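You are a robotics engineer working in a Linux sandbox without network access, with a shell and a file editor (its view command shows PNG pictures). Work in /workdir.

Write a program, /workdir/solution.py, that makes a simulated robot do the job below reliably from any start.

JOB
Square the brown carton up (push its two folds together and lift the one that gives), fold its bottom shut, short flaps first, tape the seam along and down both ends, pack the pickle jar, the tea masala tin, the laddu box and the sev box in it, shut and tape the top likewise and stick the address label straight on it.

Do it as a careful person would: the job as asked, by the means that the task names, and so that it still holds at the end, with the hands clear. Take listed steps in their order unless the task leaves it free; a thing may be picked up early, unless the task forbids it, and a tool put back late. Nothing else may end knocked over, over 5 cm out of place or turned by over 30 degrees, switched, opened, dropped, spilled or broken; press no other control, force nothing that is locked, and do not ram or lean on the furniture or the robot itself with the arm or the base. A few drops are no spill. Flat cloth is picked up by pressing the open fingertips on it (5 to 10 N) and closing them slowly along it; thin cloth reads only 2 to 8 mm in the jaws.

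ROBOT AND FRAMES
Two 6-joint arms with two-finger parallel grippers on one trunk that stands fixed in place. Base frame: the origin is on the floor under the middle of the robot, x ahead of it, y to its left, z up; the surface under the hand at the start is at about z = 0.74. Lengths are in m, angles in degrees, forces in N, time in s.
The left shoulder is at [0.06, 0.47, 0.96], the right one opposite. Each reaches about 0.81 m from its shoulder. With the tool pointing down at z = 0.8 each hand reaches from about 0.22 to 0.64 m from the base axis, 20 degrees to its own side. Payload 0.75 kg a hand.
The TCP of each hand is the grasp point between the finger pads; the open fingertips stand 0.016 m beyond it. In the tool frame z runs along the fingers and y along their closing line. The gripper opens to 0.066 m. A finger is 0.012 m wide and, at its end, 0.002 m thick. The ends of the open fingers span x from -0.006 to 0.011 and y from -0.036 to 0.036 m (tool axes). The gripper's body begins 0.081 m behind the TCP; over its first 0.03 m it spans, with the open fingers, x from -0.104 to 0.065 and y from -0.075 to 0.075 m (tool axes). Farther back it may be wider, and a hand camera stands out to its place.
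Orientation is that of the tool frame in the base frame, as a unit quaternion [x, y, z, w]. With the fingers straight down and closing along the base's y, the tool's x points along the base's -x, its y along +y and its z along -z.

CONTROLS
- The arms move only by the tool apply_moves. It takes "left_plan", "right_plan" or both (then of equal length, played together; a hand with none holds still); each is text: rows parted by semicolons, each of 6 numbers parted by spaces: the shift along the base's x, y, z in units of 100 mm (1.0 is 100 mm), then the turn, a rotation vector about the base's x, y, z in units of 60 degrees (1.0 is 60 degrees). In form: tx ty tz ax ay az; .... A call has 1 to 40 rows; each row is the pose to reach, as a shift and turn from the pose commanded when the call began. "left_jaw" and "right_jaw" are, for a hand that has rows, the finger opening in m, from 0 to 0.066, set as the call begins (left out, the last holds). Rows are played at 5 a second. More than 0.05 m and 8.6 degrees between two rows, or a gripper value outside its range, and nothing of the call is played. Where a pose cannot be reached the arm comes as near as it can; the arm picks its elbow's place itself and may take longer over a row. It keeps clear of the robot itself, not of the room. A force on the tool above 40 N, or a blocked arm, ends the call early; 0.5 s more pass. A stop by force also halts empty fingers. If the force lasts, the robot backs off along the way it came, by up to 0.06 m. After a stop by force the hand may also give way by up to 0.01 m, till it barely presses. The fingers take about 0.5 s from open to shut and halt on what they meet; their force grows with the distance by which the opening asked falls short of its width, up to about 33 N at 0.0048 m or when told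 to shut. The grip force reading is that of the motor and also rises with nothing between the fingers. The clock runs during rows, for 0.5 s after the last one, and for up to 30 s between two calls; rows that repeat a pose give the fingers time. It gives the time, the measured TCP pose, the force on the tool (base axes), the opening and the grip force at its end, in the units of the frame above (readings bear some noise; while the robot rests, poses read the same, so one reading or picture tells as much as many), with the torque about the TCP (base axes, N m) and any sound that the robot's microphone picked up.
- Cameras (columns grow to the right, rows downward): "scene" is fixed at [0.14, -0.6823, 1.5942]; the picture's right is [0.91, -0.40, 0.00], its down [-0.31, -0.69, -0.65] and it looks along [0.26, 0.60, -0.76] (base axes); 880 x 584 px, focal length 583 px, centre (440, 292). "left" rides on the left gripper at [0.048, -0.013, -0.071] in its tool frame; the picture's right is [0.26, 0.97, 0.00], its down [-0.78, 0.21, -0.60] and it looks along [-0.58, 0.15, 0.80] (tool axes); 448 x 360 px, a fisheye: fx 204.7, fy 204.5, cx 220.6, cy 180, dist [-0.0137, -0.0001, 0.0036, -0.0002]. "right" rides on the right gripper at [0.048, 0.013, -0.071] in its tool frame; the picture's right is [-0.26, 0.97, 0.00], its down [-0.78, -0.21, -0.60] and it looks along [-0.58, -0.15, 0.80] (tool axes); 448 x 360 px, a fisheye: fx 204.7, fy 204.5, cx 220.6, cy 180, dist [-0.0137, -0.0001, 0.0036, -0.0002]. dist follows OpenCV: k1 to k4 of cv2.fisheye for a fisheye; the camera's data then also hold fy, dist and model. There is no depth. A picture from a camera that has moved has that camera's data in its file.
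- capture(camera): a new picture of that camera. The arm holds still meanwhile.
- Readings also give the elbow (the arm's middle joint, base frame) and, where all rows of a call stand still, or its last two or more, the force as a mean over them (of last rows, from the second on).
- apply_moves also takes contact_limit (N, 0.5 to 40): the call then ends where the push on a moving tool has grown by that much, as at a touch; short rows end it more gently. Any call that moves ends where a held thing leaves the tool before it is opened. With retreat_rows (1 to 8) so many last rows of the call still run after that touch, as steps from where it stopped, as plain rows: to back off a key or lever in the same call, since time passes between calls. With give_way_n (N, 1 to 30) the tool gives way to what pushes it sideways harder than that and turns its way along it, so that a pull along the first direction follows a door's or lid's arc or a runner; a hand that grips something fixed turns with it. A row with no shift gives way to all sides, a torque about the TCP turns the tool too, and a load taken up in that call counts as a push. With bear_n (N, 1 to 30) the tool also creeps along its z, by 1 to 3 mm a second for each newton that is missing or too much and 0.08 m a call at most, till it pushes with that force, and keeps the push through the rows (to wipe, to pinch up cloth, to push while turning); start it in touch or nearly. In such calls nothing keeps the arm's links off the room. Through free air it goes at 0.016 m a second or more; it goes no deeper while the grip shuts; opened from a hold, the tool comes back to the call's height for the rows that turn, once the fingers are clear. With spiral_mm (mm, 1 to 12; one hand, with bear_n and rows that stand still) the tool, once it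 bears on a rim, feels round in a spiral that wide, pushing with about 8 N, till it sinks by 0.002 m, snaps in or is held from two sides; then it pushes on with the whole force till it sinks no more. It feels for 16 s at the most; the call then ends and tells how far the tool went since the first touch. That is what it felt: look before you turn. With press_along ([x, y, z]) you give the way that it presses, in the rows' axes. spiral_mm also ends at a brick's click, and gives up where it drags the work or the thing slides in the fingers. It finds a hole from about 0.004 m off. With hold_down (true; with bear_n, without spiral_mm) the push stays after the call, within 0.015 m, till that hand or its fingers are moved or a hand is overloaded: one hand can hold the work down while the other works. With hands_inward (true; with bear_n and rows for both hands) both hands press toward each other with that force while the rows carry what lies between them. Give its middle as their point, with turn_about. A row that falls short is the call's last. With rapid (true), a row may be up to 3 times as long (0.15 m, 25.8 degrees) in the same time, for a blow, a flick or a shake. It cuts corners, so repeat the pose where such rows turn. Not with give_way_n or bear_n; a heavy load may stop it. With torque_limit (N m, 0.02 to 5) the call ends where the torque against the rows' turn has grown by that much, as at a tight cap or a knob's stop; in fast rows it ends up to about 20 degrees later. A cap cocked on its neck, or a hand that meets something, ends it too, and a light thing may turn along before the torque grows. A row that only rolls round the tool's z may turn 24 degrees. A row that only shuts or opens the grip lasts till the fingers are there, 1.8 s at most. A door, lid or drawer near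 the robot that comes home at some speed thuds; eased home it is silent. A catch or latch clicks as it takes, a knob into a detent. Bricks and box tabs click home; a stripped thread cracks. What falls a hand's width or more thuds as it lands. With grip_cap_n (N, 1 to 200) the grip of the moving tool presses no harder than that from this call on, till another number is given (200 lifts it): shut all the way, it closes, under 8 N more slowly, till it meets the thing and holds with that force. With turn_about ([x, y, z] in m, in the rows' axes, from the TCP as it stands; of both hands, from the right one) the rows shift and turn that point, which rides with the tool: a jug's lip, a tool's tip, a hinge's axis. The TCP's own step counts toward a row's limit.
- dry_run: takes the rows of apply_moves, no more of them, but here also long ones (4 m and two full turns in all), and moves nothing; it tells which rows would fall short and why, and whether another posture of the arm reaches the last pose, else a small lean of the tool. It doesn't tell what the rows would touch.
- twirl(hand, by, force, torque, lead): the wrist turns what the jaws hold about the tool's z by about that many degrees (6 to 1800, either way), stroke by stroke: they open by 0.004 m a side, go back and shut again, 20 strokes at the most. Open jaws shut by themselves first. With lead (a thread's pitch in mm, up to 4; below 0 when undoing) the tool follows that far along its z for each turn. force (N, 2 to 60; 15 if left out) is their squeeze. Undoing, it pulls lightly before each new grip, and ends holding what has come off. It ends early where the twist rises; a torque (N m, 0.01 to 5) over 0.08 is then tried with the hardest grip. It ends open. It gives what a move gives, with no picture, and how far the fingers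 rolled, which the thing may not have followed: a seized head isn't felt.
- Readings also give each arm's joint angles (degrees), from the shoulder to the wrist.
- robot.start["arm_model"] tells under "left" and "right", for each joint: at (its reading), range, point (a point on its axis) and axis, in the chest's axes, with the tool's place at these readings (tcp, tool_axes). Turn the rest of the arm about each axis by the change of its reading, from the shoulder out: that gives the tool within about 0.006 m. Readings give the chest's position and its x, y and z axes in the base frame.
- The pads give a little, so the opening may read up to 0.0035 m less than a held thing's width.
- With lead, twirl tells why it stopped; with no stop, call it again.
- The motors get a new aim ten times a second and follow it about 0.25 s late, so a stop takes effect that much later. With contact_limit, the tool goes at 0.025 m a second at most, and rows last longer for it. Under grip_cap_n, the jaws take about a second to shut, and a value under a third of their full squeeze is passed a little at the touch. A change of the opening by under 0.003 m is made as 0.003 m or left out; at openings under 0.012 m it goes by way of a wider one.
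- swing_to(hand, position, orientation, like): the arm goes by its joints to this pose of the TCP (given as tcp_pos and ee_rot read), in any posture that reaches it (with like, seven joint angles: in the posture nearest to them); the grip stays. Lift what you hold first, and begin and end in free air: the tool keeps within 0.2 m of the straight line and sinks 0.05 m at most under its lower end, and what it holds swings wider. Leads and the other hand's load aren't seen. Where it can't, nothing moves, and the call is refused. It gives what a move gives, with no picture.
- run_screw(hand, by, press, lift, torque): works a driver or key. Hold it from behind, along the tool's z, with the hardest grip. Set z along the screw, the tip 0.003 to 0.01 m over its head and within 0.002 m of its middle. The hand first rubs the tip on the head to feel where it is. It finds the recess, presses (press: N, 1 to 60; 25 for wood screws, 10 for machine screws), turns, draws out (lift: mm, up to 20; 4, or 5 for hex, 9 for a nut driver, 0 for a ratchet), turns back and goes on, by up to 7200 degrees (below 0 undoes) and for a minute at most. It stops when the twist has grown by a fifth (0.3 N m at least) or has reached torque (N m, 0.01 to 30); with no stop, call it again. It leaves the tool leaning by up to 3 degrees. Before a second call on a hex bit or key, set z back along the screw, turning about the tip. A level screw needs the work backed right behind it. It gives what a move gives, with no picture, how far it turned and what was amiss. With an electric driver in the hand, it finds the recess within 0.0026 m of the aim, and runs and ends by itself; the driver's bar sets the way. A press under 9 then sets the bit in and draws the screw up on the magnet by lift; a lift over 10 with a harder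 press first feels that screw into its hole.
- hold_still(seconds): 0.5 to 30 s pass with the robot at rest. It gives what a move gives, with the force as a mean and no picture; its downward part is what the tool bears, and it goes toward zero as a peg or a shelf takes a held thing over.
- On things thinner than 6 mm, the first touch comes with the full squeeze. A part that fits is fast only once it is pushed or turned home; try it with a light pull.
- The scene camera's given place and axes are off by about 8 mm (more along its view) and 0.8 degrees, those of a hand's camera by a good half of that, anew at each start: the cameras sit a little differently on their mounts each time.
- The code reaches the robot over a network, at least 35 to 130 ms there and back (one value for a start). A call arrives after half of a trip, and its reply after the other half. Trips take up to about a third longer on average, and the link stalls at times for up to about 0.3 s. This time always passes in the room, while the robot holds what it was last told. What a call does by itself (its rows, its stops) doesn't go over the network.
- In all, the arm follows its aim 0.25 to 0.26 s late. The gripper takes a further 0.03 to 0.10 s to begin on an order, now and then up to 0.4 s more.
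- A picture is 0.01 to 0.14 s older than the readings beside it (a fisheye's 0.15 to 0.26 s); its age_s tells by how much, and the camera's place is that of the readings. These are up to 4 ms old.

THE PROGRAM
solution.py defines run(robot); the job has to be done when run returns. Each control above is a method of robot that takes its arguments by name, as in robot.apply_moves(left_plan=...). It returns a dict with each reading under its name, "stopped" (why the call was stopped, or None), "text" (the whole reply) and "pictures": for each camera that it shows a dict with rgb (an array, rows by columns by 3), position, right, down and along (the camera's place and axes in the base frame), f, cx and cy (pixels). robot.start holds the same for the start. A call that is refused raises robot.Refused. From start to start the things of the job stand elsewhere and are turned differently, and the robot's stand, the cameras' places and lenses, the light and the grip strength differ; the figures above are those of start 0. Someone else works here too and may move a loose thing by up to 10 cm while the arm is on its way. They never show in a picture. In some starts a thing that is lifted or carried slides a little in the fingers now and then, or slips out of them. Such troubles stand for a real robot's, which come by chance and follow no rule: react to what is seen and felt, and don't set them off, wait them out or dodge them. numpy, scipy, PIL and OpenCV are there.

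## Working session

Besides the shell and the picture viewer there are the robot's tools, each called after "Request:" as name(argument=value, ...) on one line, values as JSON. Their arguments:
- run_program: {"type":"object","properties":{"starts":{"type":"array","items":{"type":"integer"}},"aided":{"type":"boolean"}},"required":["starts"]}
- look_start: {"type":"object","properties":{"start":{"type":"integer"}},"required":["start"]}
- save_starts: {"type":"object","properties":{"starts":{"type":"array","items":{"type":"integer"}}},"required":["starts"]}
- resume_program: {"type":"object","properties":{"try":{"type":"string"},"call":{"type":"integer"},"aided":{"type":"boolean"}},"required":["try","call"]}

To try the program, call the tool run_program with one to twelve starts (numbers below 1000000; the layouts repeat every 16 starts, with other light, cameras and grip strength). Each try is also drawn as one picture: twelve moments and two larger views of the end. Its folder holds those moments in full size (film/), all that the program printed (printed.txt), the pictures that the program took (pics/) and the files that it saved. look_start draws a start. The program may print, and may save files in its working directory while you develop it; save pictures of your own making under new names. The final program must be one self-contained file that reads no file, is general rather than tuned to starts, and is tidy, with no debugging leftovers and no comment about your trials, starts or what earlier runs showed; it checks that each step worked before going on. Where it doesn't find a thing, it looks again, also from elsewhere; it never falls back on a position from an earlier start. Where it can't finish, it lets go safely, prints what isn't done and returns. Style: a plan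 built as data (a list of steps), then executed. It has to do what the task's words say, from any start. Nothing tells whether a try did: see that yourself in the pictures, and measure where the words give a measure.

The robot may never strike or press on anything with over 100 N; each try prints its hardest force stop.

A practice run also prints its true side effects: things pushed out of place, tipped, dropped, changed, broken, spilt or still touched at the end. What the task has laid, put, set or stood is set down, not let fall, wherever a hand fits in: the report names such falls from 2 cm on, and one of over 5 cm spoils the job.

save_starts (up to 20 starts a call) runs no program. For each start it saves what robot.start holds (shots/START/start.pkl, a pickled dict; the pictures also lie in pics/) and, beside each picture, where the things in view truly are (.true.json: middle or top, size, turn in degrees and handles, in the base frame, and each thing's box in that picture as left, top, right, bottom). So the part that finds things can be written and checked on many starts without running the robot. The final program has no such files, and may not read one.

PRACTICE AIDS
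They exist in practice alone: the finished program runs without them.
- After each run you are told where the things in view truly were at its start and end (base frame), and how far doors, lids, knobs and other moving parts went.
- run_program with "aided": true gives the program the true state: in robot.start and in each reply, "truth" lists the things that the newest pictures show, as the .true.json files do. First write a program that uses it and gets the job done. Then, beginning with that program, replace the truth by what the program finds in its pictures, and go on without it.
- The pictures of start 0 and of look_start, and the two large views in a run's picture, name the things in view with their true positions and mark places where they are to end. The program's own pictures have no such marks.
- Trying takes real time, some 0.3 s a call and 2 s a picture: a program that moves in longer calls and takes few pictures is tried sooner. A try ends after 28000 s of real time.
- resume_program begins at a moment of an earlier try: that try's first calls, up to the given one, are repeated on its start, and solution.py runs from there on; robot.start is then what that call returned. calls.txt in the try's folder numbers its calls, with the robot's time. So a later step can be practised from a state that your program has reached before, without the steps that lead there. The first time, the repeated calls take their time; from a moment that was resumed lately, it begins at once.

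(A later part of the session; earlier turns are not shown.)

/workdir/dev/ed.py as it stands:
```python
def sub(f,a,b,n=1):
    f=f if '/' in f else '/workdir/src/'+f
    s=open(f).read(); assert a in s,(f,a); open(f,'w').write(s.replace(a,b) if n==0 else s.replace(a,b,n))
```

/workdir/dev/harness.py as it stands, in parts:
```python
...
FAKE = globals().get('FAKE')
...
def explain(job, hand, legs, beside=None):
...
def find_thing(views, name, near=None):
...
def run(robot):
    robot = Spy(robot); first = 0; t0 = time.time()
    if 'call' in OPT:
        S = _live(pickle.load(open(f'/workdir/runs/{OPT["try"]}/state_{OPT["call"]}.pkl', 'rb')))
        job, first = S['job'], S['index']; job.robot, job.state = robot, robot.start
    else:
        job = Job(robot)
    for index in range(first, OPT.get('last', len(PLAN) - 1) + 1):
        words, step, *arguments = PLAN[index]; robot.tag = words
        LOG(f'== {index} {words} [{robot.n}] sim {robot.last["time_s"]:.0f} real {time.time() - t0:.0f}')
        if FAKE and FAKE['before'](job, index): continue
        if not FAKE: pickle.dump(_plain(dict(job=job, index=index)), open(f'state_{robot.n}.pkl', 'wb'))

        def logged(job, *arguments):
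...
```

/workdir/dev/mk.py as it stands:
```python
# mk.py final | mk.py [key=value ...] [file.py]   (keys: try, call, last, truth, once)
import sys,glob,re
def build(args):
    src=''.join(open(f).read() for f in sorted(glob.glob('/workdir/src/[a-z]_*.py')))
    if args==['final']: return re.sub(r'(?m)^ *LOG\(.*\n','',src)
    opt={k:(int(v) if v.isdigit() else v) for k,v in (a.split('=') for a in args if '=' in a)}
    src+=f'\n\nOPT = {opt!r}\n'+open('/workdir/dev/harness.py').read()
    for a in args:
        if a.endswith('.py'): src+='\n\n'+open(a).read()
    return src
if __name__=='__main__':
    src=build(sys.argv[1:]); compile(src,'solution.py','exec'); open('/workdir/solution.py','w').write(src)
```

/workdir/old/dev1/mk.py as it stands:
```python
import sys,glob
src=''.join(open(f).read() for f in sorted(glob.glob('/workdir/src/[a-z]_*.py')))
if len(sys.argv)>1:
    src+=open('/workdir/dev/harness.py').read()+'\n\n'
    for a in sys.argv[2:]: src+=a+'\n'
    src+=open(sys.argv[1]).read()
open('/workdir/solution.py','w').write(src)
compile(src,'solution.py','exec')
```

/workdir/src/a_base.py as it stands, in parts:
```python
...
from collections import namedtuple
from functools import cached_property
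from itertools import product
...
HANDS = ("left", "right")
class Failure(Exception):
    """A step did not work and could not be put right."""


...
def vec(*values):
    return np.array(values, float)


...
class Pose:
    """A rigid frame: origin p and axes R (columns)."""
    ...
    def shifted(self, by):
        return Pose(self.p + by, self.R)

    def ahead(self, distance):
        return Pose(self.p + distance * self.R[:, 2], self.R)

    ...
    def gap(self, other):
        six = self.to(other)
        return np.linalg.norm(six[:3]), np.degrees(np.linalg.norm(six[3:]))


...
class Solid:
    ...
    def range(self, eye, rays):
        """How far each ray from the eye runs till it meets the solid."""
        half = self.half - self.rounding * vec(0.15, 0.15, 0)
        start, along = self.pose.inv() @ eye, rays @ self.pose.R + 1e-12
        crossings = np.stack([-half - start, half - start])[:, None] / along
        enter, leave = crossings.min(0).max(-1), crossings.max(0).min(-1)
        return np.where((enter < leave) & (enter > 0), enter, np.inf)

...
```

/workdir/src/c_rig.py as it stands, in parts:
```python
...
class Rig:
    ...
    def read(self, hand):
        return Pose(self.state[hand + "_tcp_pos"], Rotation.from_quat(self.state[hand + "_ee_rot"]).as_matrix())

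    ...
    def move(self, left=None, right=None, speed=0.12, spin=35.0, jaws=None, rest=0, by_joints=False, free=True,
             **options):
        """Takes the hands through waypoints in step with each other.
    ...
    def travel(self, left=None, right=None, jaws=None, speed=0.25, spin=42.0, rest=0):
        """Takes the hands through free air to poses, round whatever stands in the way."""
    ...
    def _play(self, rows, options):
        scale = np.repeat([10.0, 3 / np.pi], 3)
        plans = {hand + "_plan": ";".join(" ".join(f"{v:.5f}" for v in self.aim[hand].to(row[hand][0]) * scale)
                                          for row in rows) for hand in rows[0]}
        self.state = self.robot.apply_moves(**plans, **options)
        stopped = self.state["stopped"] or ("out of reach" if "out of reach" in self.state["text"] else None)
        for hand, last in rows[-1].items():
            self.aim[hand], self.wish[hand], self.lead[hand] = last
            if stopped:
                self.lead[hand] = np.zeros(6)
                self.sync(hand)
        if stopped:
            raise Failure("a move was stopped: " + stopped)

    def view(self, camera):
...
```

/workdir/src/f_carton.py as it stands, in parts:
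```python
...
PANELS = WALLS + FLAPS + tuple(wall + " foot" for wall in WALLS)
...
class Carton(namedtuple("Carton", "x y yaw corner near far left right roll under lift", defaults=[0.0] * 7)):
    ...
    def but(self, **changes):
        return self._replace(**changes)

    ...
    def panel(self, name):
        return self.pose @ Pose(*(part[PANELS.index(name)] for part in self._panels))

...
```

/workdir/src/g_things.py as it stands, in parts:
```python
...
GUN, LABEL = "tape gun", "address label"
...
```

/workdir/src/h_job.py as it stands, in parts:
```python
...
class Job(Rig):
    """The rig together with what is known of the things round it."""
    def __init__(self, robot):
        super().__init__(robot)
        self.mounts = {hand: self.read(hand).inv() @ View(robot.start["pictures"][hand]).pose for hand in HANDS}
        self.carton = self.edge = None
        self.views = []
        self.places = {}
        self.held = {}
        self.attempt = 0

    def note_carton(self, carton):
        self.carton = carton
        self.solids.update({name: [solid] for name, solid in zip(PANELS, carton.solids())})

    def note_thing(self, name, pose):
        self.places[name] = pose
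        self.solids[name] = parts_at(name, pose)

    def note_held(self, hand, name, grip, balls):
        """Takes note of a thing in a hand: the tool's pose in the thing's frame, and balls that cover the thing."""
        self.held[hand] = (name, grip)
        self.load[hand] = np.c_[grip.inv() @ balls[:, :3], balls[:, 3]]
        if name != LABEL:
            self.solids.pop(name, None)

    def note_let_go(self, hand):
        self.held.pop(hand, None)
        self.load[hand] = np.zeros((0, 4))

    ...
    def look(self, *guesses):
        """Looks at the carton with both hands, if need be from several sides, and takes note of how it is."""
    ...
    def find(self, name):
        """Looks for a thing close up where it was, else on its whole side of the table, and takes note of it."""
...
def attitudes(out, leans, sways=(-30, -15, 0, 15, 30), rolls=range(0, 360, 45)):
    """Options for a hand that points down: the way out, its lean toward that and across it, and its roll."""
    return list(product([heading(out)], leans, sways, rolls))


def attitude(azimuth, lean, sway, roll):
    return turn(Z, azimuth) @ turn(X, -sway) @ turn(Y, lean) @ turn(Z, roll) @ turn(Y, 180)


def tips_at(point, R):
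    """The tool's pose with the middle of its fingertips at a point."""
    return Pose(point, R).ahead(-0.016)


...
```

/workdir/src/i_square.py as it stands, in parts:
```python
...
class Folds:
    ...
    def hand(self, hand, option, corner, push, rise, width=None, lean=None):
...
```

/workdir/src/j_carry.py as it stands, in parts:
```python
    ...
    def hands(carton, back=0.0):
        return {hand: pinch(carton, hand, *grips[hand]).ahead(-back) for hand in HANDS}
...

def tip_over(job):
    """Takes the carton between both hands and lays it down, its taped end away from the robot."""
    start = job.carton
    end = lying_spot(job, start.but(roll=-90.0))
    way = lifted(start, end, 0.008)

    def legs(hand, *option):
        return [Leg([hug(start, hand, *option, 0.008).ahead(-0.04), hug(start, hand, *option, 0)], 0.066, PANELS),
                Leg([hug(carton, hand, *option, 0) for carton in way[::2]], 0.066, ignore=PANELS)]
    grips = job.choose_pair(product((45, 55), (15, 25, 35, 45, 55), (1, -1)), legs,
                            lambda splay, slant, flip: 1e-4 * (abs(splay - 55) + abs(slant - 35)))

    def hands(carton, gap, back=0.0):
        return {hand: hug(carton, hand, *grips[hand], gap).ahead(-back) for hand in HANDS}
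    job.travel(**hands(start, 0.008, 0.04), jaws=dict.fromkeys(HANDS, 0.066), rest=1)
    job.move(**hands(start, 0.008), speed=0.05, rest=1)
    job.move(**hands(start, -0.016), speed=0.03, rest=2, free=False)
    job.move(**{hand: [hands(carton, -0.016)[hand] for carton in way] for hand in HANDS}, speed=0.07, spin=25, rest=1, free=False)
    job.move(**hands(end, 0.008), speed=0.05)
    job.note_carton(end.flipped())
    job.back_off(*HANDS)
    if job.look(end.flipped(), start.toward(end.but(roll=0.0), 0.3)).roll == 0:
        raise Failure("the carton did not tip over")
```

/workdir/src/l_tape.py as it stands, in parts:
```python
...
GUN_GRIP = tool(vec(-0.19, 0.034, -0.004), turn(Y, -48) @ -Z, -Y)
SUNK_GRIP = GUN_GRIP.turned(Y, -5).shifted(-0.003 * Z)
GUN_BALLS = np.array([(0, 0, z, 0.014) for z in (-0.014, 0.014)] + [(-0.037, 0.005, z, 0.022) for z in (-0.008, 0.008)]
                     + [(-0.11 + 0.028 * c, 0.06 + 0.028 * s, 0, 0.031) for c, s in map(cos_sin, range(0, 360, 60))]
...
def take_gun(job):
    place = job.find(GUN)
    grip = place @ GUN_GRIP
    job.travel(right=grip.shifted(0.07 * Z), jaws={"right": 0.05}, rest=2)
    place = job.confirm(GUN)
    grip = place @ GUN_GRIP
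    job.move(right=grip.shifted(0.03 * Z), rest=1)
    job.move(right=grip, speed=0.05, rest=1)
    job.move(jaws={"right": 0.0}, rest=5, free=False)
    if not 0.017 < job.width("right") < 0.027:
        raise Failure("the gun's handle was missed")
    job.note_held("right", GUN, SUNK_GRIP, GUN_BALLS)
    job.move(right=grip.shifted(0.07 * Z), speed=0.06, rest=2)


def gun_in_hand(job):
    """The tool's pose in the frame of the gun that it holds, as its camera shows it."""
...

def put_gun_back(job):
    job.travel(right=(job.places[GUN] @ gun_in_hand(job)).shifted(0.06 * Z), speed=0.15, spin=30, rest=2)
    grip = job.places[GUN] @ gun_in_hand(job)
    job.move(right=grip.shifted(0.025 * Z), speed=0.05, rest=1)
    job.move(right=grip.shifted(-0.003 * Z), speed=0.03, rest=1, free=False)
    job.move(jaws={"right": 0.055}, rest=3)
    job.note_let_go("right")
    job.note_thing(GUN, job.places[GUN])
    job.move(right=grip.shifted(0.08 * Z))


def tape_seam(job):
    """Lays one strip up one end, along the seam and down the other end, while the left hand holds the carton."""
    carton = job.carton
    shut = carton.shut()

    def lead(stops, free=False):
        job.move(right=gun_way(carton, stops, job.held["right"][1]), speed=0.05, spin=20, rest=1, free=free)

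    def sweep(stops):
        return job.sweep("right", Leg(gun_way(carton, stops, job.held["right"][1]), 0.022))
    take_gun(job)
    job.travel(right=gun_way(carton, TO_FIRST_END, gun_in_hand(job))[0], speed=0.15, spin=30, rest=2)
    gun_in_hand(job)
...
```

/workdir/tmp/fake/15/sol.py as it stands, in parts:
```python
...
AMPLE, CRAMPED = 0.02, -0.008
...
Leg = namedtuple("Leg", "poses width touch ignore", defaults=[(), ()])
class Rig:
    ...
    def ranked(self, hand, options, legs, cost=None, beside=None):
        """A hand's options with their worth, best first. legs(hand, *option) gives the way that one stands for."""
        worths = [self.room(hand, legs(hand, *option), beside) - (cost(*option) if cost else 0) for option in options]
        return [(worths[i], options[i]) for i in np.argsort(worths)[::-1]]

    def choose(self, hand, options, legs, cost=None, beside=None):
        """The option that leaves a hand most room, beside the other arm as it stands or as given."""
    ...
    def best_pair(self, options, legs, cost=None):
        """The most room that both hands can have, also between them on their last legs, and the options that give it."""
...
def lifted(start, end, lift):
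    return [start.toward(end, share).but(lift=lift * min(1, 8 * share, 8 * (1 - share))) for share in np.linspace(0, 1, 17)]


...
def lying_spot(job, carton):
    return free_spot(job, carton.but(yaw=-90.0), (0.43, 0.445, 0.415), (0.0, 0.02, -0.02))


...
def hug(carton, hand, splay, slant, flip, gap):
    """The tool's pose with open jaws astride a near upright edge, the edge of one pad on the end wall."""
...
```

Request:
resume_program(try="062_start1", call=126, aided=true)

```text
start 1: the program ran to its end; ended at 349 s after 32 calls; force stops 1, the hardest at 48 N; side effects: tape gun is still touched; picture: runs/067_start1/film.png
truly, at the start (base frame, m): brown carton middle [0.427, 0.05, 0.742], turned -91.0 degrees; pickle jar middle [0.53, 0.464, 0.78], turned -54.0 degrees; brown carton inside top [0.384, 0.051, 0.813], turned -91.0 degrees; tea masala tin middle [0.576, 0.379, 0.779], turned -68.0 degrees; laddu box middle [0.44, 0.415, 0.764], turned -59.0 degrees; sev box middle [0.486, 0.33, 0.766], turned -59.0 degrees; address label middle [0.382, -0.46, 0.815], turned -82.0 degrees; brown carton back bottom flap middle [0.34, -0.088, 0.751], turned to 0.0 degrees (shut 90.0, open 0.0); brown carton front bottom flap middle [0.343, 0.052, 0.742], turned to 0.0 degrees (shut 90.0, open 0.0); brown carton back wall middle [0.424, -0.09, 0.751], turned to 178.0 degrees (shut 90.0, open 0.0); brown carton left bottom flap middle [0.347, 0.087, 0.748], turned to 0.0 degrees (shut 90.0, open 0.0); brown carton left wall middle [0.427, 0.085, 0.748], turned to 2.0 degrees (shut 90.0, open 0.0); brown carton back top flap middle [0.508, -0.091, 0.751], turned to 0.0 degrees (shut 90.0, open 0.0); brown carton front top flap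 middle [0.51, 0.049, 0.742], turned to 0.0 degrees (shut 90.0, open 0.0); brown carton left top flap middle [0.507, 0.084, 0.748], turned to 0.0 degrees (shut 90.0, open 0.0); yellow tray middle [0.505, 0.395, 0.746], turned -62.0 degrees
truly, at the end (base frame, m): brown carton middle [0.344, -0.149, 0.859], turned -29.0 degrees; pickle jar middle [0.53, 0.464, 0.78], turned -54.0 degrees; brown carton inside top [0.378, -0.086, 0.901], turned -29.0 degrees; tea masala tin middle [0.576, 0.379, 0.779], turned -68.0 degrees; laddu box middle [0.44, 0.415, 0.764], turned -59.0 degrees; sev box middle [0.486, 0.33, 0.766], turned -59.0 degrees; address label middle [0.382, -0.46, 0.815], turned -82.0 degrees; red tape gun middle [0.445, -0.275, 0.779], turned -6.0 degrees; brown carton front top flap middle [0.344, -0.149, 0.775], turned to 1.5 degrees (shut 90.0, open 0.0); brown carton right top flap middle [0.472, -0.138, 0.779], turned to -0.0 degrees (shut 90.0, open 0.0); label feeder middle [0.408, -0.457, 0.777], turned -82.0 degrees; brown carton right wall middle [0.472, -0.138, 0.859], turned to 90.0 degrees (shut 90.0, open 0.0); brown carton right bottom flap middle [0.441, -0.121, 0.903], turned to 90.0 degrees (shut 90.0, open 0.0); brown carton front bottom flap middle [0.361, -0.118, 0.907], turned to 90.3 degrees (shut 90.0, open 0.0); brown carton back top flap middle [0.412, -0.024, 0.775], turned to 1.0 degrees (shut 90.0, open 0.0); brown carton back bottom flap middle [0.395, -0.055, 0.907], turned to 90.3 degrees (shut 90.0, open 0.0)
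truly, parts that move: brown carton back bottom flap turns from 90 (shut) to 0 (open) degrees: 0 at the start, 0 to 90.3 on the way, 90.3 at the end; brown carton front bottom flap turns from 90 (shut) to 0 (open) degrees: 0 at the start, 0 to 90.3 on the way, 90.3 at the end; brown carton back wall turns from 90 (shut) to 0 (open) degrees: 178 at the start, 88.9 to 178 on the way, 90 at the end; brown carton left bottom flap turns from 90 (shut) to 0 (open) degrees: 0 at the start, 0 to 90 on the way, 90 at the end; brown carton left wall turns from 90 (shut) to 0 (open) degrees: 2 at the start, 2 to 91.1 on the way, 90 at the end; brown carton back top flap turns from 90 (shut) to 0 (open) degrees: 0 at the start, 0 to 1 on the way, 1 at the end; brown carton front top flap turns from 90 (shut) to 0 (open) degrees: 0 at the start, 0 to 1.9 on the way, 1.5 at the end; brown carton left top flap turns from 90 (shut) to 0 (open) degrees: 0 at the start, 0 to 0 on the way, -0 at the end
```

```bash
cd /workdir; V="vantage\|held \[\|  ( " dev/lg 67
```

```text
# 067_start1
== 7 tape the bottom [126] sim 263 real 0
   mv 127 ('r', [-3, -3, -5, 0, 0, 0], [-5, -1, -1])
  find [128] tape gun [ 589. -341.] -6.3 q0.73 0.2s err [9. 6.] 0.7
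   mv 129 ('r', [1, 2, 6, -1, 2, 0], [2, 1, 2])
  find [130] tape gun [ 589. -342.] -6.5 q0.73 0.2s err [9. 5.] 0.5
   mv 131 ('r', [-2, 1, 0, 0, 0, 0], [1, 0, 2])
   mv 132 ('r', [4, 0, 0, 0, 0, 0], [-2, -1, 2])
   mv 133 ('r', [1, 0, 0, 0, 0, 0], [-4, -2, 5])
   mv 134 ('r', [-5, -2, -7, -1, 1, 0], [3, 2, -7])
  grip [ 3.8  0.3 -3.3  0.5 -6.2  0. ] 0.7 0.0219
   mv 136 ('r', [7, 5, -11, -2, 3, -1], [8, 3, -1])
  grip [ 0.6 -0.3 -2.3  0.5 -6.   0.3] 0.65 0.0218
  choose tape_seam left 0.0182 (-0.03, (151.12896568142278), 50, 0, 180) 
   mv 138 ('l', [-2, 0, -5, 0, 0, -1], [0, -1, 2])
   mv 139 ('l', [4, -2, 22, -2, -2, 0], [-1, -1, 12])
   mv 140 ('r', [1, -2, -1, 0, 0, 0], [9, 2, -3])
  [141] heard rip, rip
   mv 141 ('r', [0, -2, 3, 0, 0, 0], [-2, -3, -5])
  [142] heard rip, rip
   mv 142 ('r', [-1, -1, 20, 1, -2, 1], [2, 2, 2])
  choose tape_seam left 0.0156 (0.0, (61.128965681422784), 55, 0, 180) 
   mv 143 ('l', [3, 1, 2, 0, 0, 1], [0, 0, -2])
   mv 144 ('l', [0, 1, -4, 1, 3, 0], [5, -4, 0])
   mv 145 ('l', [-3, -5, 20, -2, 0, 0], [2, -2, 12])
  [146] heard rip, rip, rip
   mv 146 ('r', [0, 0, 21, 0, -2, 1], [0, -4, 2])
  [147] heard rip
   mv 147 ('r', [-5, 0, 5, -2, 0, 2], [1, -6, -4])
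  [148] heard rip
   mv 148 ('r', [-14, 1, 6, 0, 1, 3], [-6, 3, -2])
  [149] heard snap
   mv 149 ('r', [-5, 1, 6, -1, -1, 2], [1, -5, -6])
   mv 150 ('l', [-1, 0, 4, 0, 0, 0], [5, -3, -1])
   mv 151 ('l', [-1, -2, 10, 1, 0, -1], [3, 0, 0])
   mv 152 ('r', [-6, 4, 5, -1, -1, 2], [0, 0, -7])
  grip [-15.1  -2.5   3.6  -0.   -5.1   0.9] 0.53 0.0228
   mv 154 ('r', [0, -4, 12, 0, 2, 0], [1, 1, -3])
  grip [-4.3 -0.5 -1.   0.4 -7.2  1.3] 0.53 0.0218
   mv 156 ('r', [0, 1, -2, 0, 1, 0], [-1, -2, -1])
  [157] stopped: stopped in row 6 (right hand): the force on the tool passed its limit at 48 N (the readings are from after the stop); the commanded pose is now the measu
!! [157] attempt 0 Failure('a move was stopped: stopped in row 6 (right hand): the force on the tool passed its limit at 48 N (the readings are from after the stop); the 
STOPPED at 7 tape the bottom
```

```bash
cd /workdir/dev; python3 - <<'E'
from ed import sub
s=open('/workdir/src/l_tape.py').read()
i,j=s.index('def put_gun_back'),s.index('def tape_seam')
s=s[:i]+'''def put_gun_back(job):
    """Lays the gun where it was found, and takes it up again if it comes to lie elsewhere."""
    home = job.homes[GUN]
    for _ in range(3):
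        if "right" not in job.held:
            take_gun(job)
        job.travel(right=(home @ GUN_GRIP).shifted(0.06 * Z), speed=0.15, spin=30, rest=2)
        grip = home @ Pose((gun_in_hand(job).p[0], *GUN_GRIP.p[1:]), GUN_GRIP.R)
        job.move(right=grip.shifted(0.03 * Z), speed=0.05, rest=1)
        with suppress(Slipped):
            job.move(right=grip, speed=0.025, rest=1, free=False)
        job.move(jaws={"right": 0.055}, rest=3)
        job.note_let_go("right")
        job.move(right=grip.shifted(0.08 * Z), rest=2)
        place, quality = find_thing([job.view("right")], GUN, home)
        job.note_thing(GUN, place if quality > 0.4 else job.find(GUN))
        place = job.places[GUN]
        if np.linalg.norm(place @ GUN_MIDDLE - home @ GUN_MIDDLE) < 0.02 and place.gap(home)[1] < 10:
            return job.homes.pop(GUN)
    raise Failure("the gun won't lie where it did")


'''+s[j:]
s=s.replace('''GUN_BALLS = np''','''GUN_MIDDLE = vec(-0.14, 0.05, 0)
GUN_BALLS = np''',1)
s=s.replace('''    job.note_held("right", GUN, SUNK_GRIP, GUN_BALLS)
''','''    job.homes.setdefault(GUN, place)
    job.note_held("right", GUN, SUNK_GRIP, GUN_BALLS)
''')
open('/workdir/src/l_tape.py','w').write(s)
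sub('a_base.py','''from functools''','''from contextlib import suppress
from functools''')
sub('a_base.py','''    """A step did not work and could not be put right."""
''','''    """Something did not work."""


class Slipped(Failure):
    """A held thing has left the hand."""
''')
sub('c_rig.py','''            raise Failure("a move was stopped: " + stopped)''','''            raise (Slipped if "left the tool" in stopped else Failure)("a move was " + stopped.split(";")[0])''')
sub('c_rig.py','''("out of reach" if "out''','''("out of reach" if "out''')
sub('h_job.py','''        self.places = {}
''','''        self.places = {}
        self.homes = {}
''')
sub('./harness.py',"job.robot, job.state = robot, robot.start","job.robot, job.state = robot, robot.start\n        for k, v in Job(robot if FAKE else type('R', (), dict(start={**robot.start, 'pictures': S.get('pictures') or pickle.load(open('/workdir/shots/0/start.pkl', 'rb'))['pictures']}))).__dict__.items(): job.__dict__.setdefault(k, v)")
E
python3 - <<'E'
import pickle; s=pickle.load(open('/workdir/shots/0/start.pkl','rb')); print(s['pictures'].keys(), s['pictures']['left'].keys())
E
python3 mk.py try=062_start1 call=126 last=12 once=1
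```

```text
dict_keys(['scene', 'right', 'left']) dict_keys(['position', 'right', 'down', 'along', 'f', 'cx', 'cy', 'fy', 'dist', 'model', 'age_s', 'rgb'])
```

Request:
resume_program(try="062_start1", call=126, aided=true)

```text
start 1: the program ran to its end; ended at 372 s after 43 calls; force stops 0; side effects: none; picture: runs/068_start1/film.png
truly, at the start (base frame, m): brown carton middle [0.427, 0.05, 0.742], turned -91.0 degrees; pickle jar middle [0.53, 0.464, 0.78], turned -54.0 degrees; brown carton inside top [0.384, 0.051, 0.813], turned -91.0 degrees; tea masala tin middle [0.576, 0.379, 0.779], turned -68.0 degrees; laddu box middle [0.44, 0.415, 0.764], turned -59.0 degrees; sev box middle [0.486, 0.33, 0.766], turned -59.0 degrees; address label middle [0.382, -0.46, 0.815], turned -82.0 degrees; brown carton back bottom flap middle [0.34, -0.088, 0.751], turned to 0.0 degrees (shut 90.0, open 0.0); brown carton front bottom flap middle [0.343, 0.052, 0.742], turned to 0.0 degrees (shut 90.0, open 0.0); brown carton back wall middle [0.424, -0.09, 0.751], turned to 178.0 degrees (shut 90.0, open 0.0); brown carton left bottom flap middle [0.347, 0.087, 0.748], turned to 0.0 degrees (shut 90.0, open 0.0); brown carton left wall middle [0.427, 0.085, 0.748], turned to 2.0 degrees (shut 90.0, open 0.0); brown carton back top flap middle [0.508, -0.091, 0.751], turned to 0.0 degrees (shut 90.0, open 0.0); brown carton front top flap middle [0.51, 0.049, 0.742], turned to 0.0 degrees (shut 90.0, open 0.0); brown carton left top flap middle [0.507, 0.084, 0.748], turned to 0.0 degrees (shut 90.0, open 0.0); yellow tray middle [0.505, 0.395, 0.746], turned -62.0 degrees
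truly, at the end (base frame, m): brown carton middle [0.345, -0.151, 0.859], turned -28.0 degrees; pickle jar middle [0.53, 0.464, 0.78], turned -54.0 degrees; brown carton inside top [0.38, -0.088, 0.901], turned -28.0 degrees; tea masala tin middle [0.576, 0.379, 0.779], turned -68.0 degrees; laddu box middle [0.44, 0.415, 0.764], turned -59.0 degrees; sev box middle [0.486, 0.33, 0.766], turned -59.0 degrees; address label middle [0.382, -0.46, 0.815], turned -82.0 degrees; brown carton right wall middle [0.474, -0.138, 0.859], turned to 90.0 degrees (shut 90.0, open 0.0); brown carton left wall middle [0.285, -0.037, 0.859], turned to 90.0 degrees (shut 90.0, open 0.0); brown carton left bottom flap middle [0.317, -0.054, 0.903], turned to 90.0 degrees (shut 90.0, open 0.0); brown carton right top flap middle [0.473, -0.138, 0.779], turned to -0.0 degrees (shut 90.0, open 0.0); brown carton front bottom flap middle [0.362, -0.119, 0.907], turned to 90.3 degrees (shut 90.0, open 0.0); brown carton left top flap middle [0.285, -0.037, 0.779], turned to -0.0 degrees (shut 90.0, open 0.0); red tape gun middle [0.448, -0.282, 0.769], turned -11.0 degrees; brown carton front top flap middle [0.346, -0.15, 0.775], turned to 1.4 degrees (shut 90.0, open 0.0); brown carton back bottom flap middle [0.397, -0.056, 0.907], turned to 90.3 degrees (shut 90.0, open 0.0)
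truly, parts that move: brown carton back bottom flap turns from 90 (shut) to 0 (open) degrees: 0 at the start, 0 to 90.3 on the way, 90.3 at the end; brown carton front bottom flap turns from 90 (shut) to 0 (open) degrees: 0 at the start, 0 to 90.3 on the way, 90.3 at the end; brown carton back wall turns from 90 (shut) to 0 (open) degrees: 178 at the start, 88.9 to 178 on the way, 90 at the end; brown carton left bottom flap turns from 90 (shut) to 0 (open) degrees: 0 at the start, 0 to 90 on the way, 90 at the end; brown carton left wall turns from 90 (shut) to 0 (open) degrees: 2 at the start, 2 to 91.1 on the way, 90 at the end; brown carton back top flap turns from 90 (shut) to 0 (open) degrees: 0 at the start, 0 to 0.8 on the way, 0.8 at the end; brown carton front top flap turns from 90 (shut) to 0 (open) degrees: 0 at the start, 0 to 2 on the way, 1.4 at the end; brown carton left top flap turns from 90 (shut) to 0 (open) degrees: 0 at the start, 0 to 0 on the way, -0 at the end
```

```bash
cd /workdir; V="vantage\|held \[\|  ( " dev/lg 68 | awk '/== 8/{p=1} p||!/ mv /'
```

```text
# 068_start1
== 7 tape the bottom [126] sim 263 real 0
  find [128] tape gun [ 589. -341.] -6.3 q0.66 0.2s err [9. 6.] 0.7
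  find [130] tape gun [ 589. -342.] -6.5 q0.73 0.2s err [9. 5.] 0.5
  grip [ 2.5  0.2 -3.1  0.8 -6.   0.1] 0.66 0.0218
  grip [ 2.2 -0.3 -3.   0.6 -5.5  0.4] 0.72 0.0218
  choose tape_seam left 0.0182 (-0.03, (151.12896568142278), 50, 0, 180) 
  [141] heard rip, rip
  [142] heard rip, rip
  choose tape_seam left 0.0156 (0.0, (61.128965681422784), 55, 0, 180) 
  [146] heard rip, rip, rip
  [147] heard rip, rip
  [148] heard rip
  [149] heard snap
  grip [-1.8 -1.2 -3.   2.5 -5.9  4.9] 0.68 0.0224
  find [159] tape gun [ 586. -352.] -9.9 q0.70 0.2s err [10.  6.] 1.1
  track [162] (381 -84 -27.3 th90.0 n90 f90 l90 r90 R0) q0.45 0.2s true (379 -88 -28.3 th90.0 n90 f90 l90 r90 R0)
  tape [0.73 0.74 0.75 0.65 0.59 0.55 0.53 0.52 0.57 0.6  0.6  0.58 0.6  0.6  0.68 0.4  0.4  0.41]
== 8 tip the carton over [166] sim 364 real 164
  choose tip_over -0.0017 [((-0.0017), (55, 45, -1), '<2 L0 reach@0>'), ((0.0172), (55, 35, 1), '')]
   mv 167 ('l', [0, 2, -5, 2, -1, 1], [0, 7, 0]) ('r', [-1, 0, 4, 0, 1, 1], [5, 1, -1])
   mv 168 ('l', [1, 0, 1, 0, 0, 0], [2, -10, -1]) ('r', [-1, 0, -2, 0, 0, 0], [0, 0, 1])
   path left [ 84.  74.  11. -45.  94.  87.] -0.002
!! [168] attempt 0 Failure("the left arm can't follow its path") [('tip_over', 1502), ('_spied', 2210), ('move', 421), ('_paced', 591)]
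STOPPED at 8 tip the carton over
```

```bash
cd /workdir/dev; cat fake.py; cat > t_hug.py <<'E'
from util import *
import mk
G={'__name__':'x'}; exec(mk.build([]),G); G['LOG']=lambda *a:None; globals().update({k:v for k,v in G.items() if not k.startswith('__')})
S=G['_live'](pickle.load(open('/workdir/runs/068_start1/state_166.pkl','rb'))); job=S['job']; job.state={h+'_width':0.066 for h in HANDS}
K=job.carton
for x,y,yaw in [(K.x,K.y,K.yaw),(0.36,-0.1,-26),(0.39,-0.11,-38),(0.39,-0.05,-28),(0.41,-0.03,-28),(0.345,-0.03,-32)]:
    start=K.but(x=x,y=y,yaw=yaw); job.note_carton(start); end = lying_spot(job, start.but(roll=-90.0)); way = lifted(start, end, 0.008)
    def legs(hand, *option):
        return [Leg([hug(start, hand, *option, 0.008).ahead(-0.04), hug(start, hand, *option, 0)], 0.066, PANELS),
                Leg([hug(carton, hand, *option, -0.012) for carton in way[::2]], 0.066, ignore=PANELS)]
    print((x,y,yaw))
    for hand in HANDS:
        for w,o in job.ranked(hand,list(product((45,55,62),(15,25,35,45,55,65),(1,-1))),legs)[:(5 if hand=='left' else 2)]: print('   ',hand,round(w,4),o,explain(job,hand,legs(hand,*o)))
E
python3 t_hug.py
```

```text
# fake.py LAYOUT [last]: runs the plan against an ideal kinematic robot, perception = expectation
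import sys,os,pickle,numpy as np
from scipy.spatial.transform import Rotation
sys.path.insert(0,'/workdir/dev')
from mk import build
from lay2 import world
def fake(n,last=99):
    os.makedirs(f'/workdir/tmp/fake/{n}',exist_ok=True); os.chdir(f'/workdir/tmp/fake/{n}')
    T=world(n)
    if 'red tape gun' not in T: T['red tape gun']=dict(centre=[0.46,T['address label']['centre'][1]+0.17,0.769],yaw=-2)
    if 'address label' not in T: T['address label']=dict(centre=[0.39,T['red tape gun']['centre'][1]-0.17,0.815],yaw=-95)
    for k,t in T.items(): t['name']=k
    def before(job,index):
        g['JOB']=job
        if index==0:
            c,_=g['true_carton'](list(T.values()),g['Carton'](0,0,0,2)); job.note_carton(c)
            from util import start_view
            job.edge=g['find_table_edge']([start_view(n,'scene',g)]); g['LOG']('flat',g['fmt'](c),'edge',job.edge.p,g['heading'](job.edge.R[:,0])); job.park('left','right'); return True
        f.grip={'pack':0.045,'tape':0.022}.get(g['PLAN'][index][0][:4],0.0026)
        if index>last: return True
    g={'__name__':'sol','FAKE':dict(world=list(T.values()),before=before)}
    src=build([]).replace('if not -0.007 < slack < 0.011 or','if 0 and').replace('job.look(folds.carton(88), folds','job.look(folds.carton(80), folds')
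    open('sol.py','w').write(src); exec(compile(src,'sol.py','exec'),g)
    class Fake:
        class Refused(Exception): pass
        def __init__(s):
            s.start=pickle.load(open(f'/workdir/shots/{n}/start.pkl','rb')); s.pics=s.start['pictures']
            s.st={k:v for k,v in s.start.items() if k!='pictures'}; s.st['stopped']=None; s.st['text']=''; s.grip=0
        def apply_moves(s,**k):
            for h in ('left','right'):
                if h+'_jaw' in k: s.st[h+'_width']=k[h+'_jaw'] or (s.grip if h=='right' or s.grip!=0.022 else 0)
                if h+'_plan' not in k: continue
                rows=np.array([r.split() for r in k[h+'_plan'].split(';')],float)/np.repeat([10,3/np.pi],3)
                P=getattr(s,h,g['Pose'](s.st[h+'_tcp_pos'],Rotation.from_quat(s.st[h+'_ee_rot']).as_matrix()))
                Q=P.nudged(rows[-1]); setattr(s,h,Q); q=g['joints_for'](h,Q)[0]
                q=q-sys._getframe(2).f_locals['rows'][-1][h][2]; Q=g['chain'](h,q)[2]
                s.st[h+'_tcp_pos']=list(Q.p); s.st[h+'_ee_rot']=list(Rotation.from_matrix(Q.R).as_quat()); s.st[h+'_joint angles']=list(np.insert(q,2,0))
            s.st['time_s']+=len(rows)/5+0.5
            return dict(s.st)
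        def capture(s,camera): return dict(pictures={camera:s.pics[camera]})
        def hold_still(s,seconds): s.st['time_s']+=seconds; return dict(s.st)
    f=Fake(); g['run'](f); return g
if __name__=='__main__': fake(*map(int,sys.argv[1:]))
(0.38087658245606254, -0.0841043662082851, -27.319674644803545)
    left 0.0073 (62, 45, -1) 
    left -0.1008 (55, 55, 1) <-588 L1 joints [  27.   20.   11.  -35.   40. -177.]..[ 81.  79.  92.  67. 120. 180.]>
    left -0.1008 (55, 55, -1) <-22 L1 joints [ 27.  20.  11. -35.  40.  -3.]..[ 81.  79.  92.  67. 120.  89.]>
    left -0.105 (55, 65, 1) <-50 L1 reach@8>
    left -0.105 (55, 65, -1) <-50 L1 reach@8>
    right 0.0172 (45, 35, 1) 
    right 0.0172 (55, 35, 1) 
(0.36, -0.1, -26)
    left -0.103 (62, 55, 1) <-567 L1 joints [  27.   18.   11.  -35.   35. -170.]..[ 84.  80.  95.  71. 120. 173.]>
    left -0.103 (62, 55, -1) <-24 L1 joints [ 27.  18.  11. -35.  35. -12.]..[ 84.  80.  95.  71. 120.  87.]>
    left -0.1062 (62, 25, -1) <-211 L1 joints [ 25.  12.  19. -77.   5. -33.]..[ 90.  75. 115.  85.  90. 134.]>
    left -0.1062 (62, 25, 1) <-269 L1 joints [ 25.  12.  19. -77.   5. -85.]..[ 90.  75. 115.  85.  90. 163.]>
    left -0.1093 (62, 65, -1) <-45 L1 reach@8>
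    right 0.0171 (45, 35, 1) 
    right 0.0171 (55, 35, 1) 
(0.39, -0.11, -38)
    left 0.0112 (55, 35, -1) 
    left 0.0075 (62, 45, -1) 
    left 0.0058 (55, 45, -1) 
    left -0.1014 (45, 45, 1) <-11 L1 joints [  28.   21.   11.  -45.   42. -173.]..[ 83.  74.  88.  55. 109. -86.]>
    left -0.1014 (45, 45, -1) <-11 L1 joints [ 28.  21.  11. -45.  42.   7.]..[ 83.  74.  88.  55. 109.  94.]>
    right 0.0171 (55, 35, 1) 
    right 0.0171 (45, 35, 1) 
(0.39, -0.05, -28)
    left 0.0073 (62, 45, -1) 
    left 0.0056 (55, 45, -1) 
    left 0.0013 (55, 35, -1) <4 L1 joints [ 26.  11.  52. -56.  19. -11.]..[ 85.  56. 108.  59.  92. 112.]>
    left -0.0017 (45, 45, -1) <1 L1 joints [ 28.  17.  28. -44.  40.   6.]..[ 82.  68.  95.  55. 109. 104.]>
    left -0.0018 (45, 35, -1) <1 L1 joints [ 28.  14.  29. -54.  30.   3.]..[ 84.  68. 101.  52.  95. 111.]>
    right 0.0173 (45, 35, 1) 
    right 0.0173 (55, 35, 1) 
(0.41, -0.03, -28)
    left 0.0133 (45, 35, -1) 
    left 0.0073 (62, 45, -1) 
    left 0.0056 (55, 45, -1) 
    left 0.0048 (45, 25, -1) 
    left -0.0017 (45, 45, -1) <1 L1 joints [ 28.  16.  28. -45.  39.   6.]..[ 80.  68.  96.  55. 109. 104.]>
    right 0.0174 (45, 35, 1) 
    right 0.0174 (55, 35, 1) 
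(0.345, -0.03, -32)
    left 0.0174 (45, 35, -1) 
    left 0.0071 (62, 45, -1) 
    left 0.0055 (55, 45, -1) 
    left -0.0019 (45, 45, -1) <1 L1 joints [ 28.  13.  28. -45.  38.   6.]..[ 86.  68. 101.  55. 109. 109.]>
    left -0.0025 (45, 25, -1) <0 L1 joints [ 29.  10.  56. -62.  23.   1.]..[ 90.  57. 110.  51.  91. 125.]>
    right 0.0172 (55, 35, 1) 
    right 0.0172 (62, 35, 1) 
```

```bash
cd /workdir/dev; python3 - <<'E'
from ed import sub
s=open('/workdir/src/j_carry.py').read()
i,j=s.index('def tip_over'),s.index('    def hands(carton, gap')
s=s[:i]+'''def hugging(job):
    """The room that the hands have to take the carton between them and lay it down, their grips and the carton's way."""
    start = job.carton
    way = lifted(start, lying_spot(job, start.but(roll=-90.0)), 0.008)

    def legs(hand, *option):
        return [Leg([hug(start, hand, *option, 0.008).ahead(-0.04), hug(start, hand, *option, 0)], 0.066, PANELS),
                Leg([hug(carton, hand, *option, -0.016) for carton in way[::2]], 0.066, ignore=PANELS)]
    return *job.best_pair(product((45, 50, 55), range(20, 51, 5), (1, -1)), legs,
                          lambda splay, slant, flip: 1e-4 * (abs(splay - 55) + abs(slant - 35))), way


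def shove(job, distance):
    """Pushes the standing carton toward its far side with the open right hand."""
    carton, wall = job.carton, job.carton.panel("near")

    def legs(hand, *form):
        way = [tips_at(wall @ vec(0, out, -0.035), attitude(*form)) for out in (0.025, 0.007 - distance)]
        return [Leg(way[:1], 0.066), Leg(way, 0.066, ignore=PANELS)]
    way = legs("right", *job.choose("right", attitudes(wall.R[:, 1], (25, 35, 45), [0], (0, 180)), legs))[1].poses
    job.travel(right=way[0], jaws={"right": 0.066}, rest=1)
    job.move(right=way[1], speed=0.05, rest=1)
    job.move(right=way[0])
    x, y, _ = carton.pose @ (distance * Y)
    job.look(carton.but(x=x, y=y))


def tip_over(job):
    """Takes the carton between both hands and lays it down, its taped end away from the robot."""
    room, grips, way = hugging(job)
    if room < 0.004:
        shove(job, 0.05)
        room, grips, way = hugging(job)
    if room < CRAMPED:
        raise Failure("the hands have no room to tip the carton over")
    start, end = way[0], way[-1]

'''+s[j:]
open('/workdir/src/j_carry.py','w').write(s)
E
python3 mk.py try=068_start1 call=166 last=12 once=1
```

```text
(no output)
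```

Request:
resume_program(try="068_start1", call=166, aided=true)

```text
start 1: the program ran to its end; ended at 459 s after 40 calls; force stops 0; side effects: none; picture: runs/069_start1/film.png
truly, at the start (base frame, m): brown carton middle [0.427, 0.05, 0.742], turned -91.0 degrees; pickle jar middle [0.53, 0.464, 0.78], turned -54.0 degrees; brown carton inside top [0.384, 0.051, 0.813], turned -91.0 degrees; tea masala tin middle [0.576, 0.379, 0.779], turned -68.0 degrees; laddu box middle [0.44, 0.415, 0.764], turned -59.0 degrees; sev box middle [0.486, 0.33, 0.766], turned -59.0 degrees; address label middle [0.382, -0.46, 0.815], turned -82.0 degrees; brown carton back bottom flap middle [0.34, -0.088, 0.751], turned to 0.0 degrees (shut 90.0, open 0.0); brown carton front bottom flap middle [0.343, 0.052, 0.742], turned to 0.0 degrees (shut 90.0, open 0.0); brown carton back wall middle [0.424, -0.09, 0.751], turned to 178.0 degrees (shut 90.0, open 0.0); brown carton left bottom flap middle [0.347, 0.087, 0.748], turned to 0.0 degrees (shut 90.0, open 0.0); brown carton left wall middle [0.427, 0.085, 0.748], turned to 2.0 degrees (shut 90.0, open 0.0); brown carton back top flap middle [0.508, -0.091, 0.751], turned to 0.0 degrees (shut 90.0, open 0.0); brown carton front top flap middle [0.51, 0.049, 0.742], turned to 0.0 degrees (shut 90.0, open 0.0); brown carton left top flap middle [0.507, 0.084, 0.748], turned to 0.0 degrees (shut 90.0, open 0.0); yellow tray middle [0.505, 0.395, 0.746], turned -62.0 degrees
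truly, at the end (base frame, m): brown carton middle [0.457, -0.046, 0.79], turned -116.0 degrees; pickle jar middle [0.53, 0.464, 0.78], turned -54.0 degrees; brown carton inside top [0.392, -0.014, 0.748], turned -116.0 degrees; tea masala tin middle [0.576, 0.379, 0.779], turned -68.0 degrees; laddu box middle [0.44, 0.415, 0.764], turned -59.0 degrees; sev box middle [0.486, 0.33, 0.766], turned -59.0 degrees; address label middle [0.382, -0.46, 0.815], turned -82.0 degrees; brown carton right top flap middle [0.335, -0.135, 0.858], turned to -48.9 degrees (shut 90.0, open 0.0); brown carton back top flap middle [0.304, 0.028, 0.863], turned to -46.7 degrees (shut 90.0, open 0.0); brown carton left top flap middle [0.45, 0.106, 0.858], turned to -47.7 degrees (shut 90.0, open 0.0); brown carton front top flap middle [0.466, -0.05, 0.872], turned to -16.8 degrees (shut 90.0, open 0.0); brown carton right wall middle [0.346, -0.111, 0.79], turned to 90.0 degrees (shut 90.0, open 0.0); brown carton back wall middle [0.328, 0.017, 0.79], turned to 90.0 degrees (shut 90.0, open 0.0); brown carton left wall middle [0.439, 0.082, 0.79], turned to 90.0 degrees (shut 90.0, open 0.0); brown carton right bottom flap middle [0.362, -0.079, 0.746], turned to 89.8 degrees (shut 90.0, open 0.0); brown carton back bottom flap middle [0.36, 0.001, 0.742], turned to 90.1 degrees (shut 90.0, open 0.0)
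truly, parts that move: brown carton back bottom flap turns from 90 (shut) to 0 (open) degrees: 0 at the start, 0 to 90.3 on the way, 90.1 at the end; brown carton front bottom flap turns from 90 (shut) to 0 (open) degrees: 0 at the start, 0 to 90.3 on the way, 90.2 at the end; brown carton back wall turns from 90 (shut) to 0 (open) degrees: 178 at the start, 88.9 to 178 on the way, 90 at the end; brown carton left bottom flap turns from 90 (shut) to 0 (open) degrees: 0 at the start, 0 to 90 on the way, 89.8 at the end; brown carton left wall turns from 90 (shut) to 0 (open) degrees: 2 at the start, 2 to 91.1 on the way, 90 at the end; brown carton back top flap turns from 90 (shut) to 0 (open) degrees: 0 at the start, -87.1 to 0.8 on the way, -46.7 at the end; brown carton front top flap turns from 90 (shut) to 0 (open) degrees: 0 at the start, -35.4 to 1.9 on the way, -16.8 at the end; brown carton left top flap turns from 90 (shut) to 0 (open) degrees: 0 at the start, -87.9 to 1.8 on the way, -47.7 at the end
```

```bash
cd /workdir; V="vantage\|held \[\|  ( " dev/lg 69
```

```text
# 069_start1
== 8 tip the carton over [166] sim 364 real 0
  choose tip_over -0.1033 [((-0.1033), (55, 30, 1), '<-576 L1 joints [  27.   14.   11.  -60.   15. -179.]..[ 87.  78. 107.  61.  94. 174.]>'), ((0.0172), (55, 35, 1), ''
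  choose shove right 0.0091 ((-117.31967464480353), 25, 0, 180) 
   mv 167 ('r', [-2, -2, 5, 0, 0, 1], [1, 1, 2])
   mv 168 ('r', [0, 1, -1, -1, 0, 0], [-3, -3, 1])
   mv 169 ('r', [1, 1, 2, 0, 0, 0], [2, 3, 0])
   mv 170 ('l', [2, 2, -1, 1, 0, 1], [-3, 3, -3]) ('r', [3, 0, -2, -1, 0, 0], [1, 1, -3])
  track [172] (403 -42 -27.2 th90.0 n90 f90 l90 r90 R0) q0.45 0.2s true (401 -46 -28.0 th90.0 n90 f90 l90 r90 R0)
  choose tip_over 0.0167 [((0.0167), (55, 40, -1), ''), ((0.0173), (55, 35, 1), '')]
   mv 173 ('l', [-2, -1, -3, 1, -1, 0], [0, 4, 1]) ('r', [-5, 1, -2, 0, 2, 1], [4, 0, -1])
   mv 174 ('l', [1, 3, -1, 0, 0, 0], [0, -1, 1]) ('r', [-1, -1, -4, 0, 0, 0], [1, 0, 1])
   mv 175 ('l', [-12, -2, 0, 0, 1, 0], [-10, 13, 4]) ('r', [13, -9, 5, 0, -1, -2], [14, -3, -2])
   mv 176 ('l', [7, 12, -1, 3, 3, 2], [-8, 16, 3]) ('r', [11, -12, 3, -2, 0, 0], [0, -12, 7])
   mv 177 ('l', [0, -1, 3, 1, 2, 1], [7, -4, -2]) ('r', [3, 0, 2, -1, 0, 1], [6, 3, -2])
   mv 178 ('l', [1, 0, 1, 0, 0, 0], [7, -3, -1]) ('r', [1, 0, 3, 0, 0, 0], [-4, -1, 0])
   mv 179 ('l', [-1, -3, 1, 1, 0, -1], [4, -4, 2]) ('r', [-1, 1, -3, -1, 0, 1], [4, 1, 1])
  track [181] (439 -2 -90.9 th90.0 n0 f1 l2 r-3 R90) q0.56 0.4s true (440 -7 -91.7 th90.0 n1 f1 l-0 r-0 R90)
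== 9 stand it on its bottom [181] sim 400 real 63
  choose stand_up 0.0095 [((0.0095), (40, 1, -0.015), ''), ((0.0104), (-40, -1, 0), '')]
  choose carry 0.0095 [((0.0095), (40, 1, -0.015), ''), ((0.0104), (-40, -1, 0), '')]
   mv 182 ('l', [2, 3, 4, 1, -1, 0], [-2, 3, 2]) ('r', [3, 0, 4, 0, -1, 0], [0, -3, 1])
   mv 183 ('l', [-1, 0, -1, 0, 0, 0], [-1, 2, 2]) ('r', [-1, -2, -1, 0, 0, 0], [-2, -3, 1])
   mv 184 ('l', [0, 0, 0, 0, 0, 0], [-1, 3, 2]) ('r', [-2, 0, 0, 0, 0, 0], [-1, -3, 1])
   mv 185 ('l', [1, -1, 0, 0, 0, 0], [-1, 3, 1]) ('r', [2, 0, 0, 0, 0, 0], [-2, -4, 2])
   mv 186 ('l', [1, 0, -3, 1, 0, 0], [-5, 4, 0]) ('r', [2, 1, 3, 0, 0, 0], [-4, -3, 4])
   mv 187 ('l', [1, 0, -3, 1, 0, 1], [-2, 3, 0]) ('r', [1, 0, 0, -1, 0, -1], [-1, -2, 0])
   mv 188 ('l', [0, -1, -4, 1, 0, 1], [-5, 5, 0]) ('r', [2, 0, 0, -1, 0, -1], [0, 0, -2])
   mv 189 ('l', [1, -1, 0, 0, 0, -1], [-2, 1, 0]) ('r', [-3, 0, 0, 0, 0, 1], [3, 3, 0])
  track [191] (379 10 -90.2 th90.1 n1 f3 l-2 r1 R0) q0.53 0.4s true (378 5 -90.8 th90.0 n1 f1 l1 r0 R0)
== 10 spread the short flaps [191] sim 425 real 109
  choose push_flaps 0.018 [((0.018), (0.0, (89.88797626765802), 30, 0, 180), ''), ((0.0181), (0.0, (-90.11202373234198), 30, 0, 180), '')]
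   mv 192 ('l', [-1, 0, 0, 0, 0, 0], [-4, 4, 0]) ('r', [3, -1, -2, 0, 1, 0], [-3, -3, -1])
   mv 193 ('l', [-3, -2, 7, -1, 0, -1], [2, -3, 5]) ('r', [-3, 3, 6, 1, 0, 0], [2, 2, 5])
   mv 195 ('l', [-2, -1, 2, 0, 0, 0], [0, 0, -3]) ('r', [-3, 0, -1, 0, 0, 0], [0, 0, -2])
   mv 196 ('l', [2, -1, 1, 1, -1, 0], [0, 0, -2]) ('r', [3, 4, 4, -1, -1, 0], [-1, 1, -2])
  track [198] (378 10 -90.1 th89.9 n-1 f2 l-46 r-48 R0) q0.65 0.4s true (378 4 -90.9 th90.0 n1 f1 l-48 r-50 R0)
== 11 spread the long flaps [198] sim 438 real 133
  choose push_flaps 0.0077 [((0.0136), (-0.02, (-0.08642876768894565), 10, 30, 0), ''), ((0.0179), (0.0, (179.91357123231106), 30, 15, 0), '')]
   mv 199 ('l', [-1, 1, -6, 1, 0, 0], [2, 0, 1]) ('r', [-4, -2, -6, -2, 1, 0], [-2, -3, -1])
   mv 200 ('l', [-7, -6, 10, -1, 0, -2], [-15, 10, 9]) ('r', [11, -2, 14, 0, -2, 1], [6, 2, 9])
   mv 202 ('l', [2, 3, -1, 0, 0, 0], [0, 0, -2]) ('r', [2, -2, 2, 0, 0, 0], [2, 4, 0])
   mv 203 ('l', [-1, -2, 5, 0, 0, -1], [2, -3, 0]) ('r', [0, 2, 0, -2, 1, -1], [2, 4, 0])
  track [205] (392 -9 -115.2 th90.7 n-45 f-16 l-48 r-47 R0) q0.70 0.5s true (393 -15 -115.8 th90.0 n-47 f-17 l-48 r-49 R0)
!! [205] attempt 0 Failure("the flaps don't stay spread") [('spread_flaps', 1591)]
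STOPPED at 11 spread the long flaps
```

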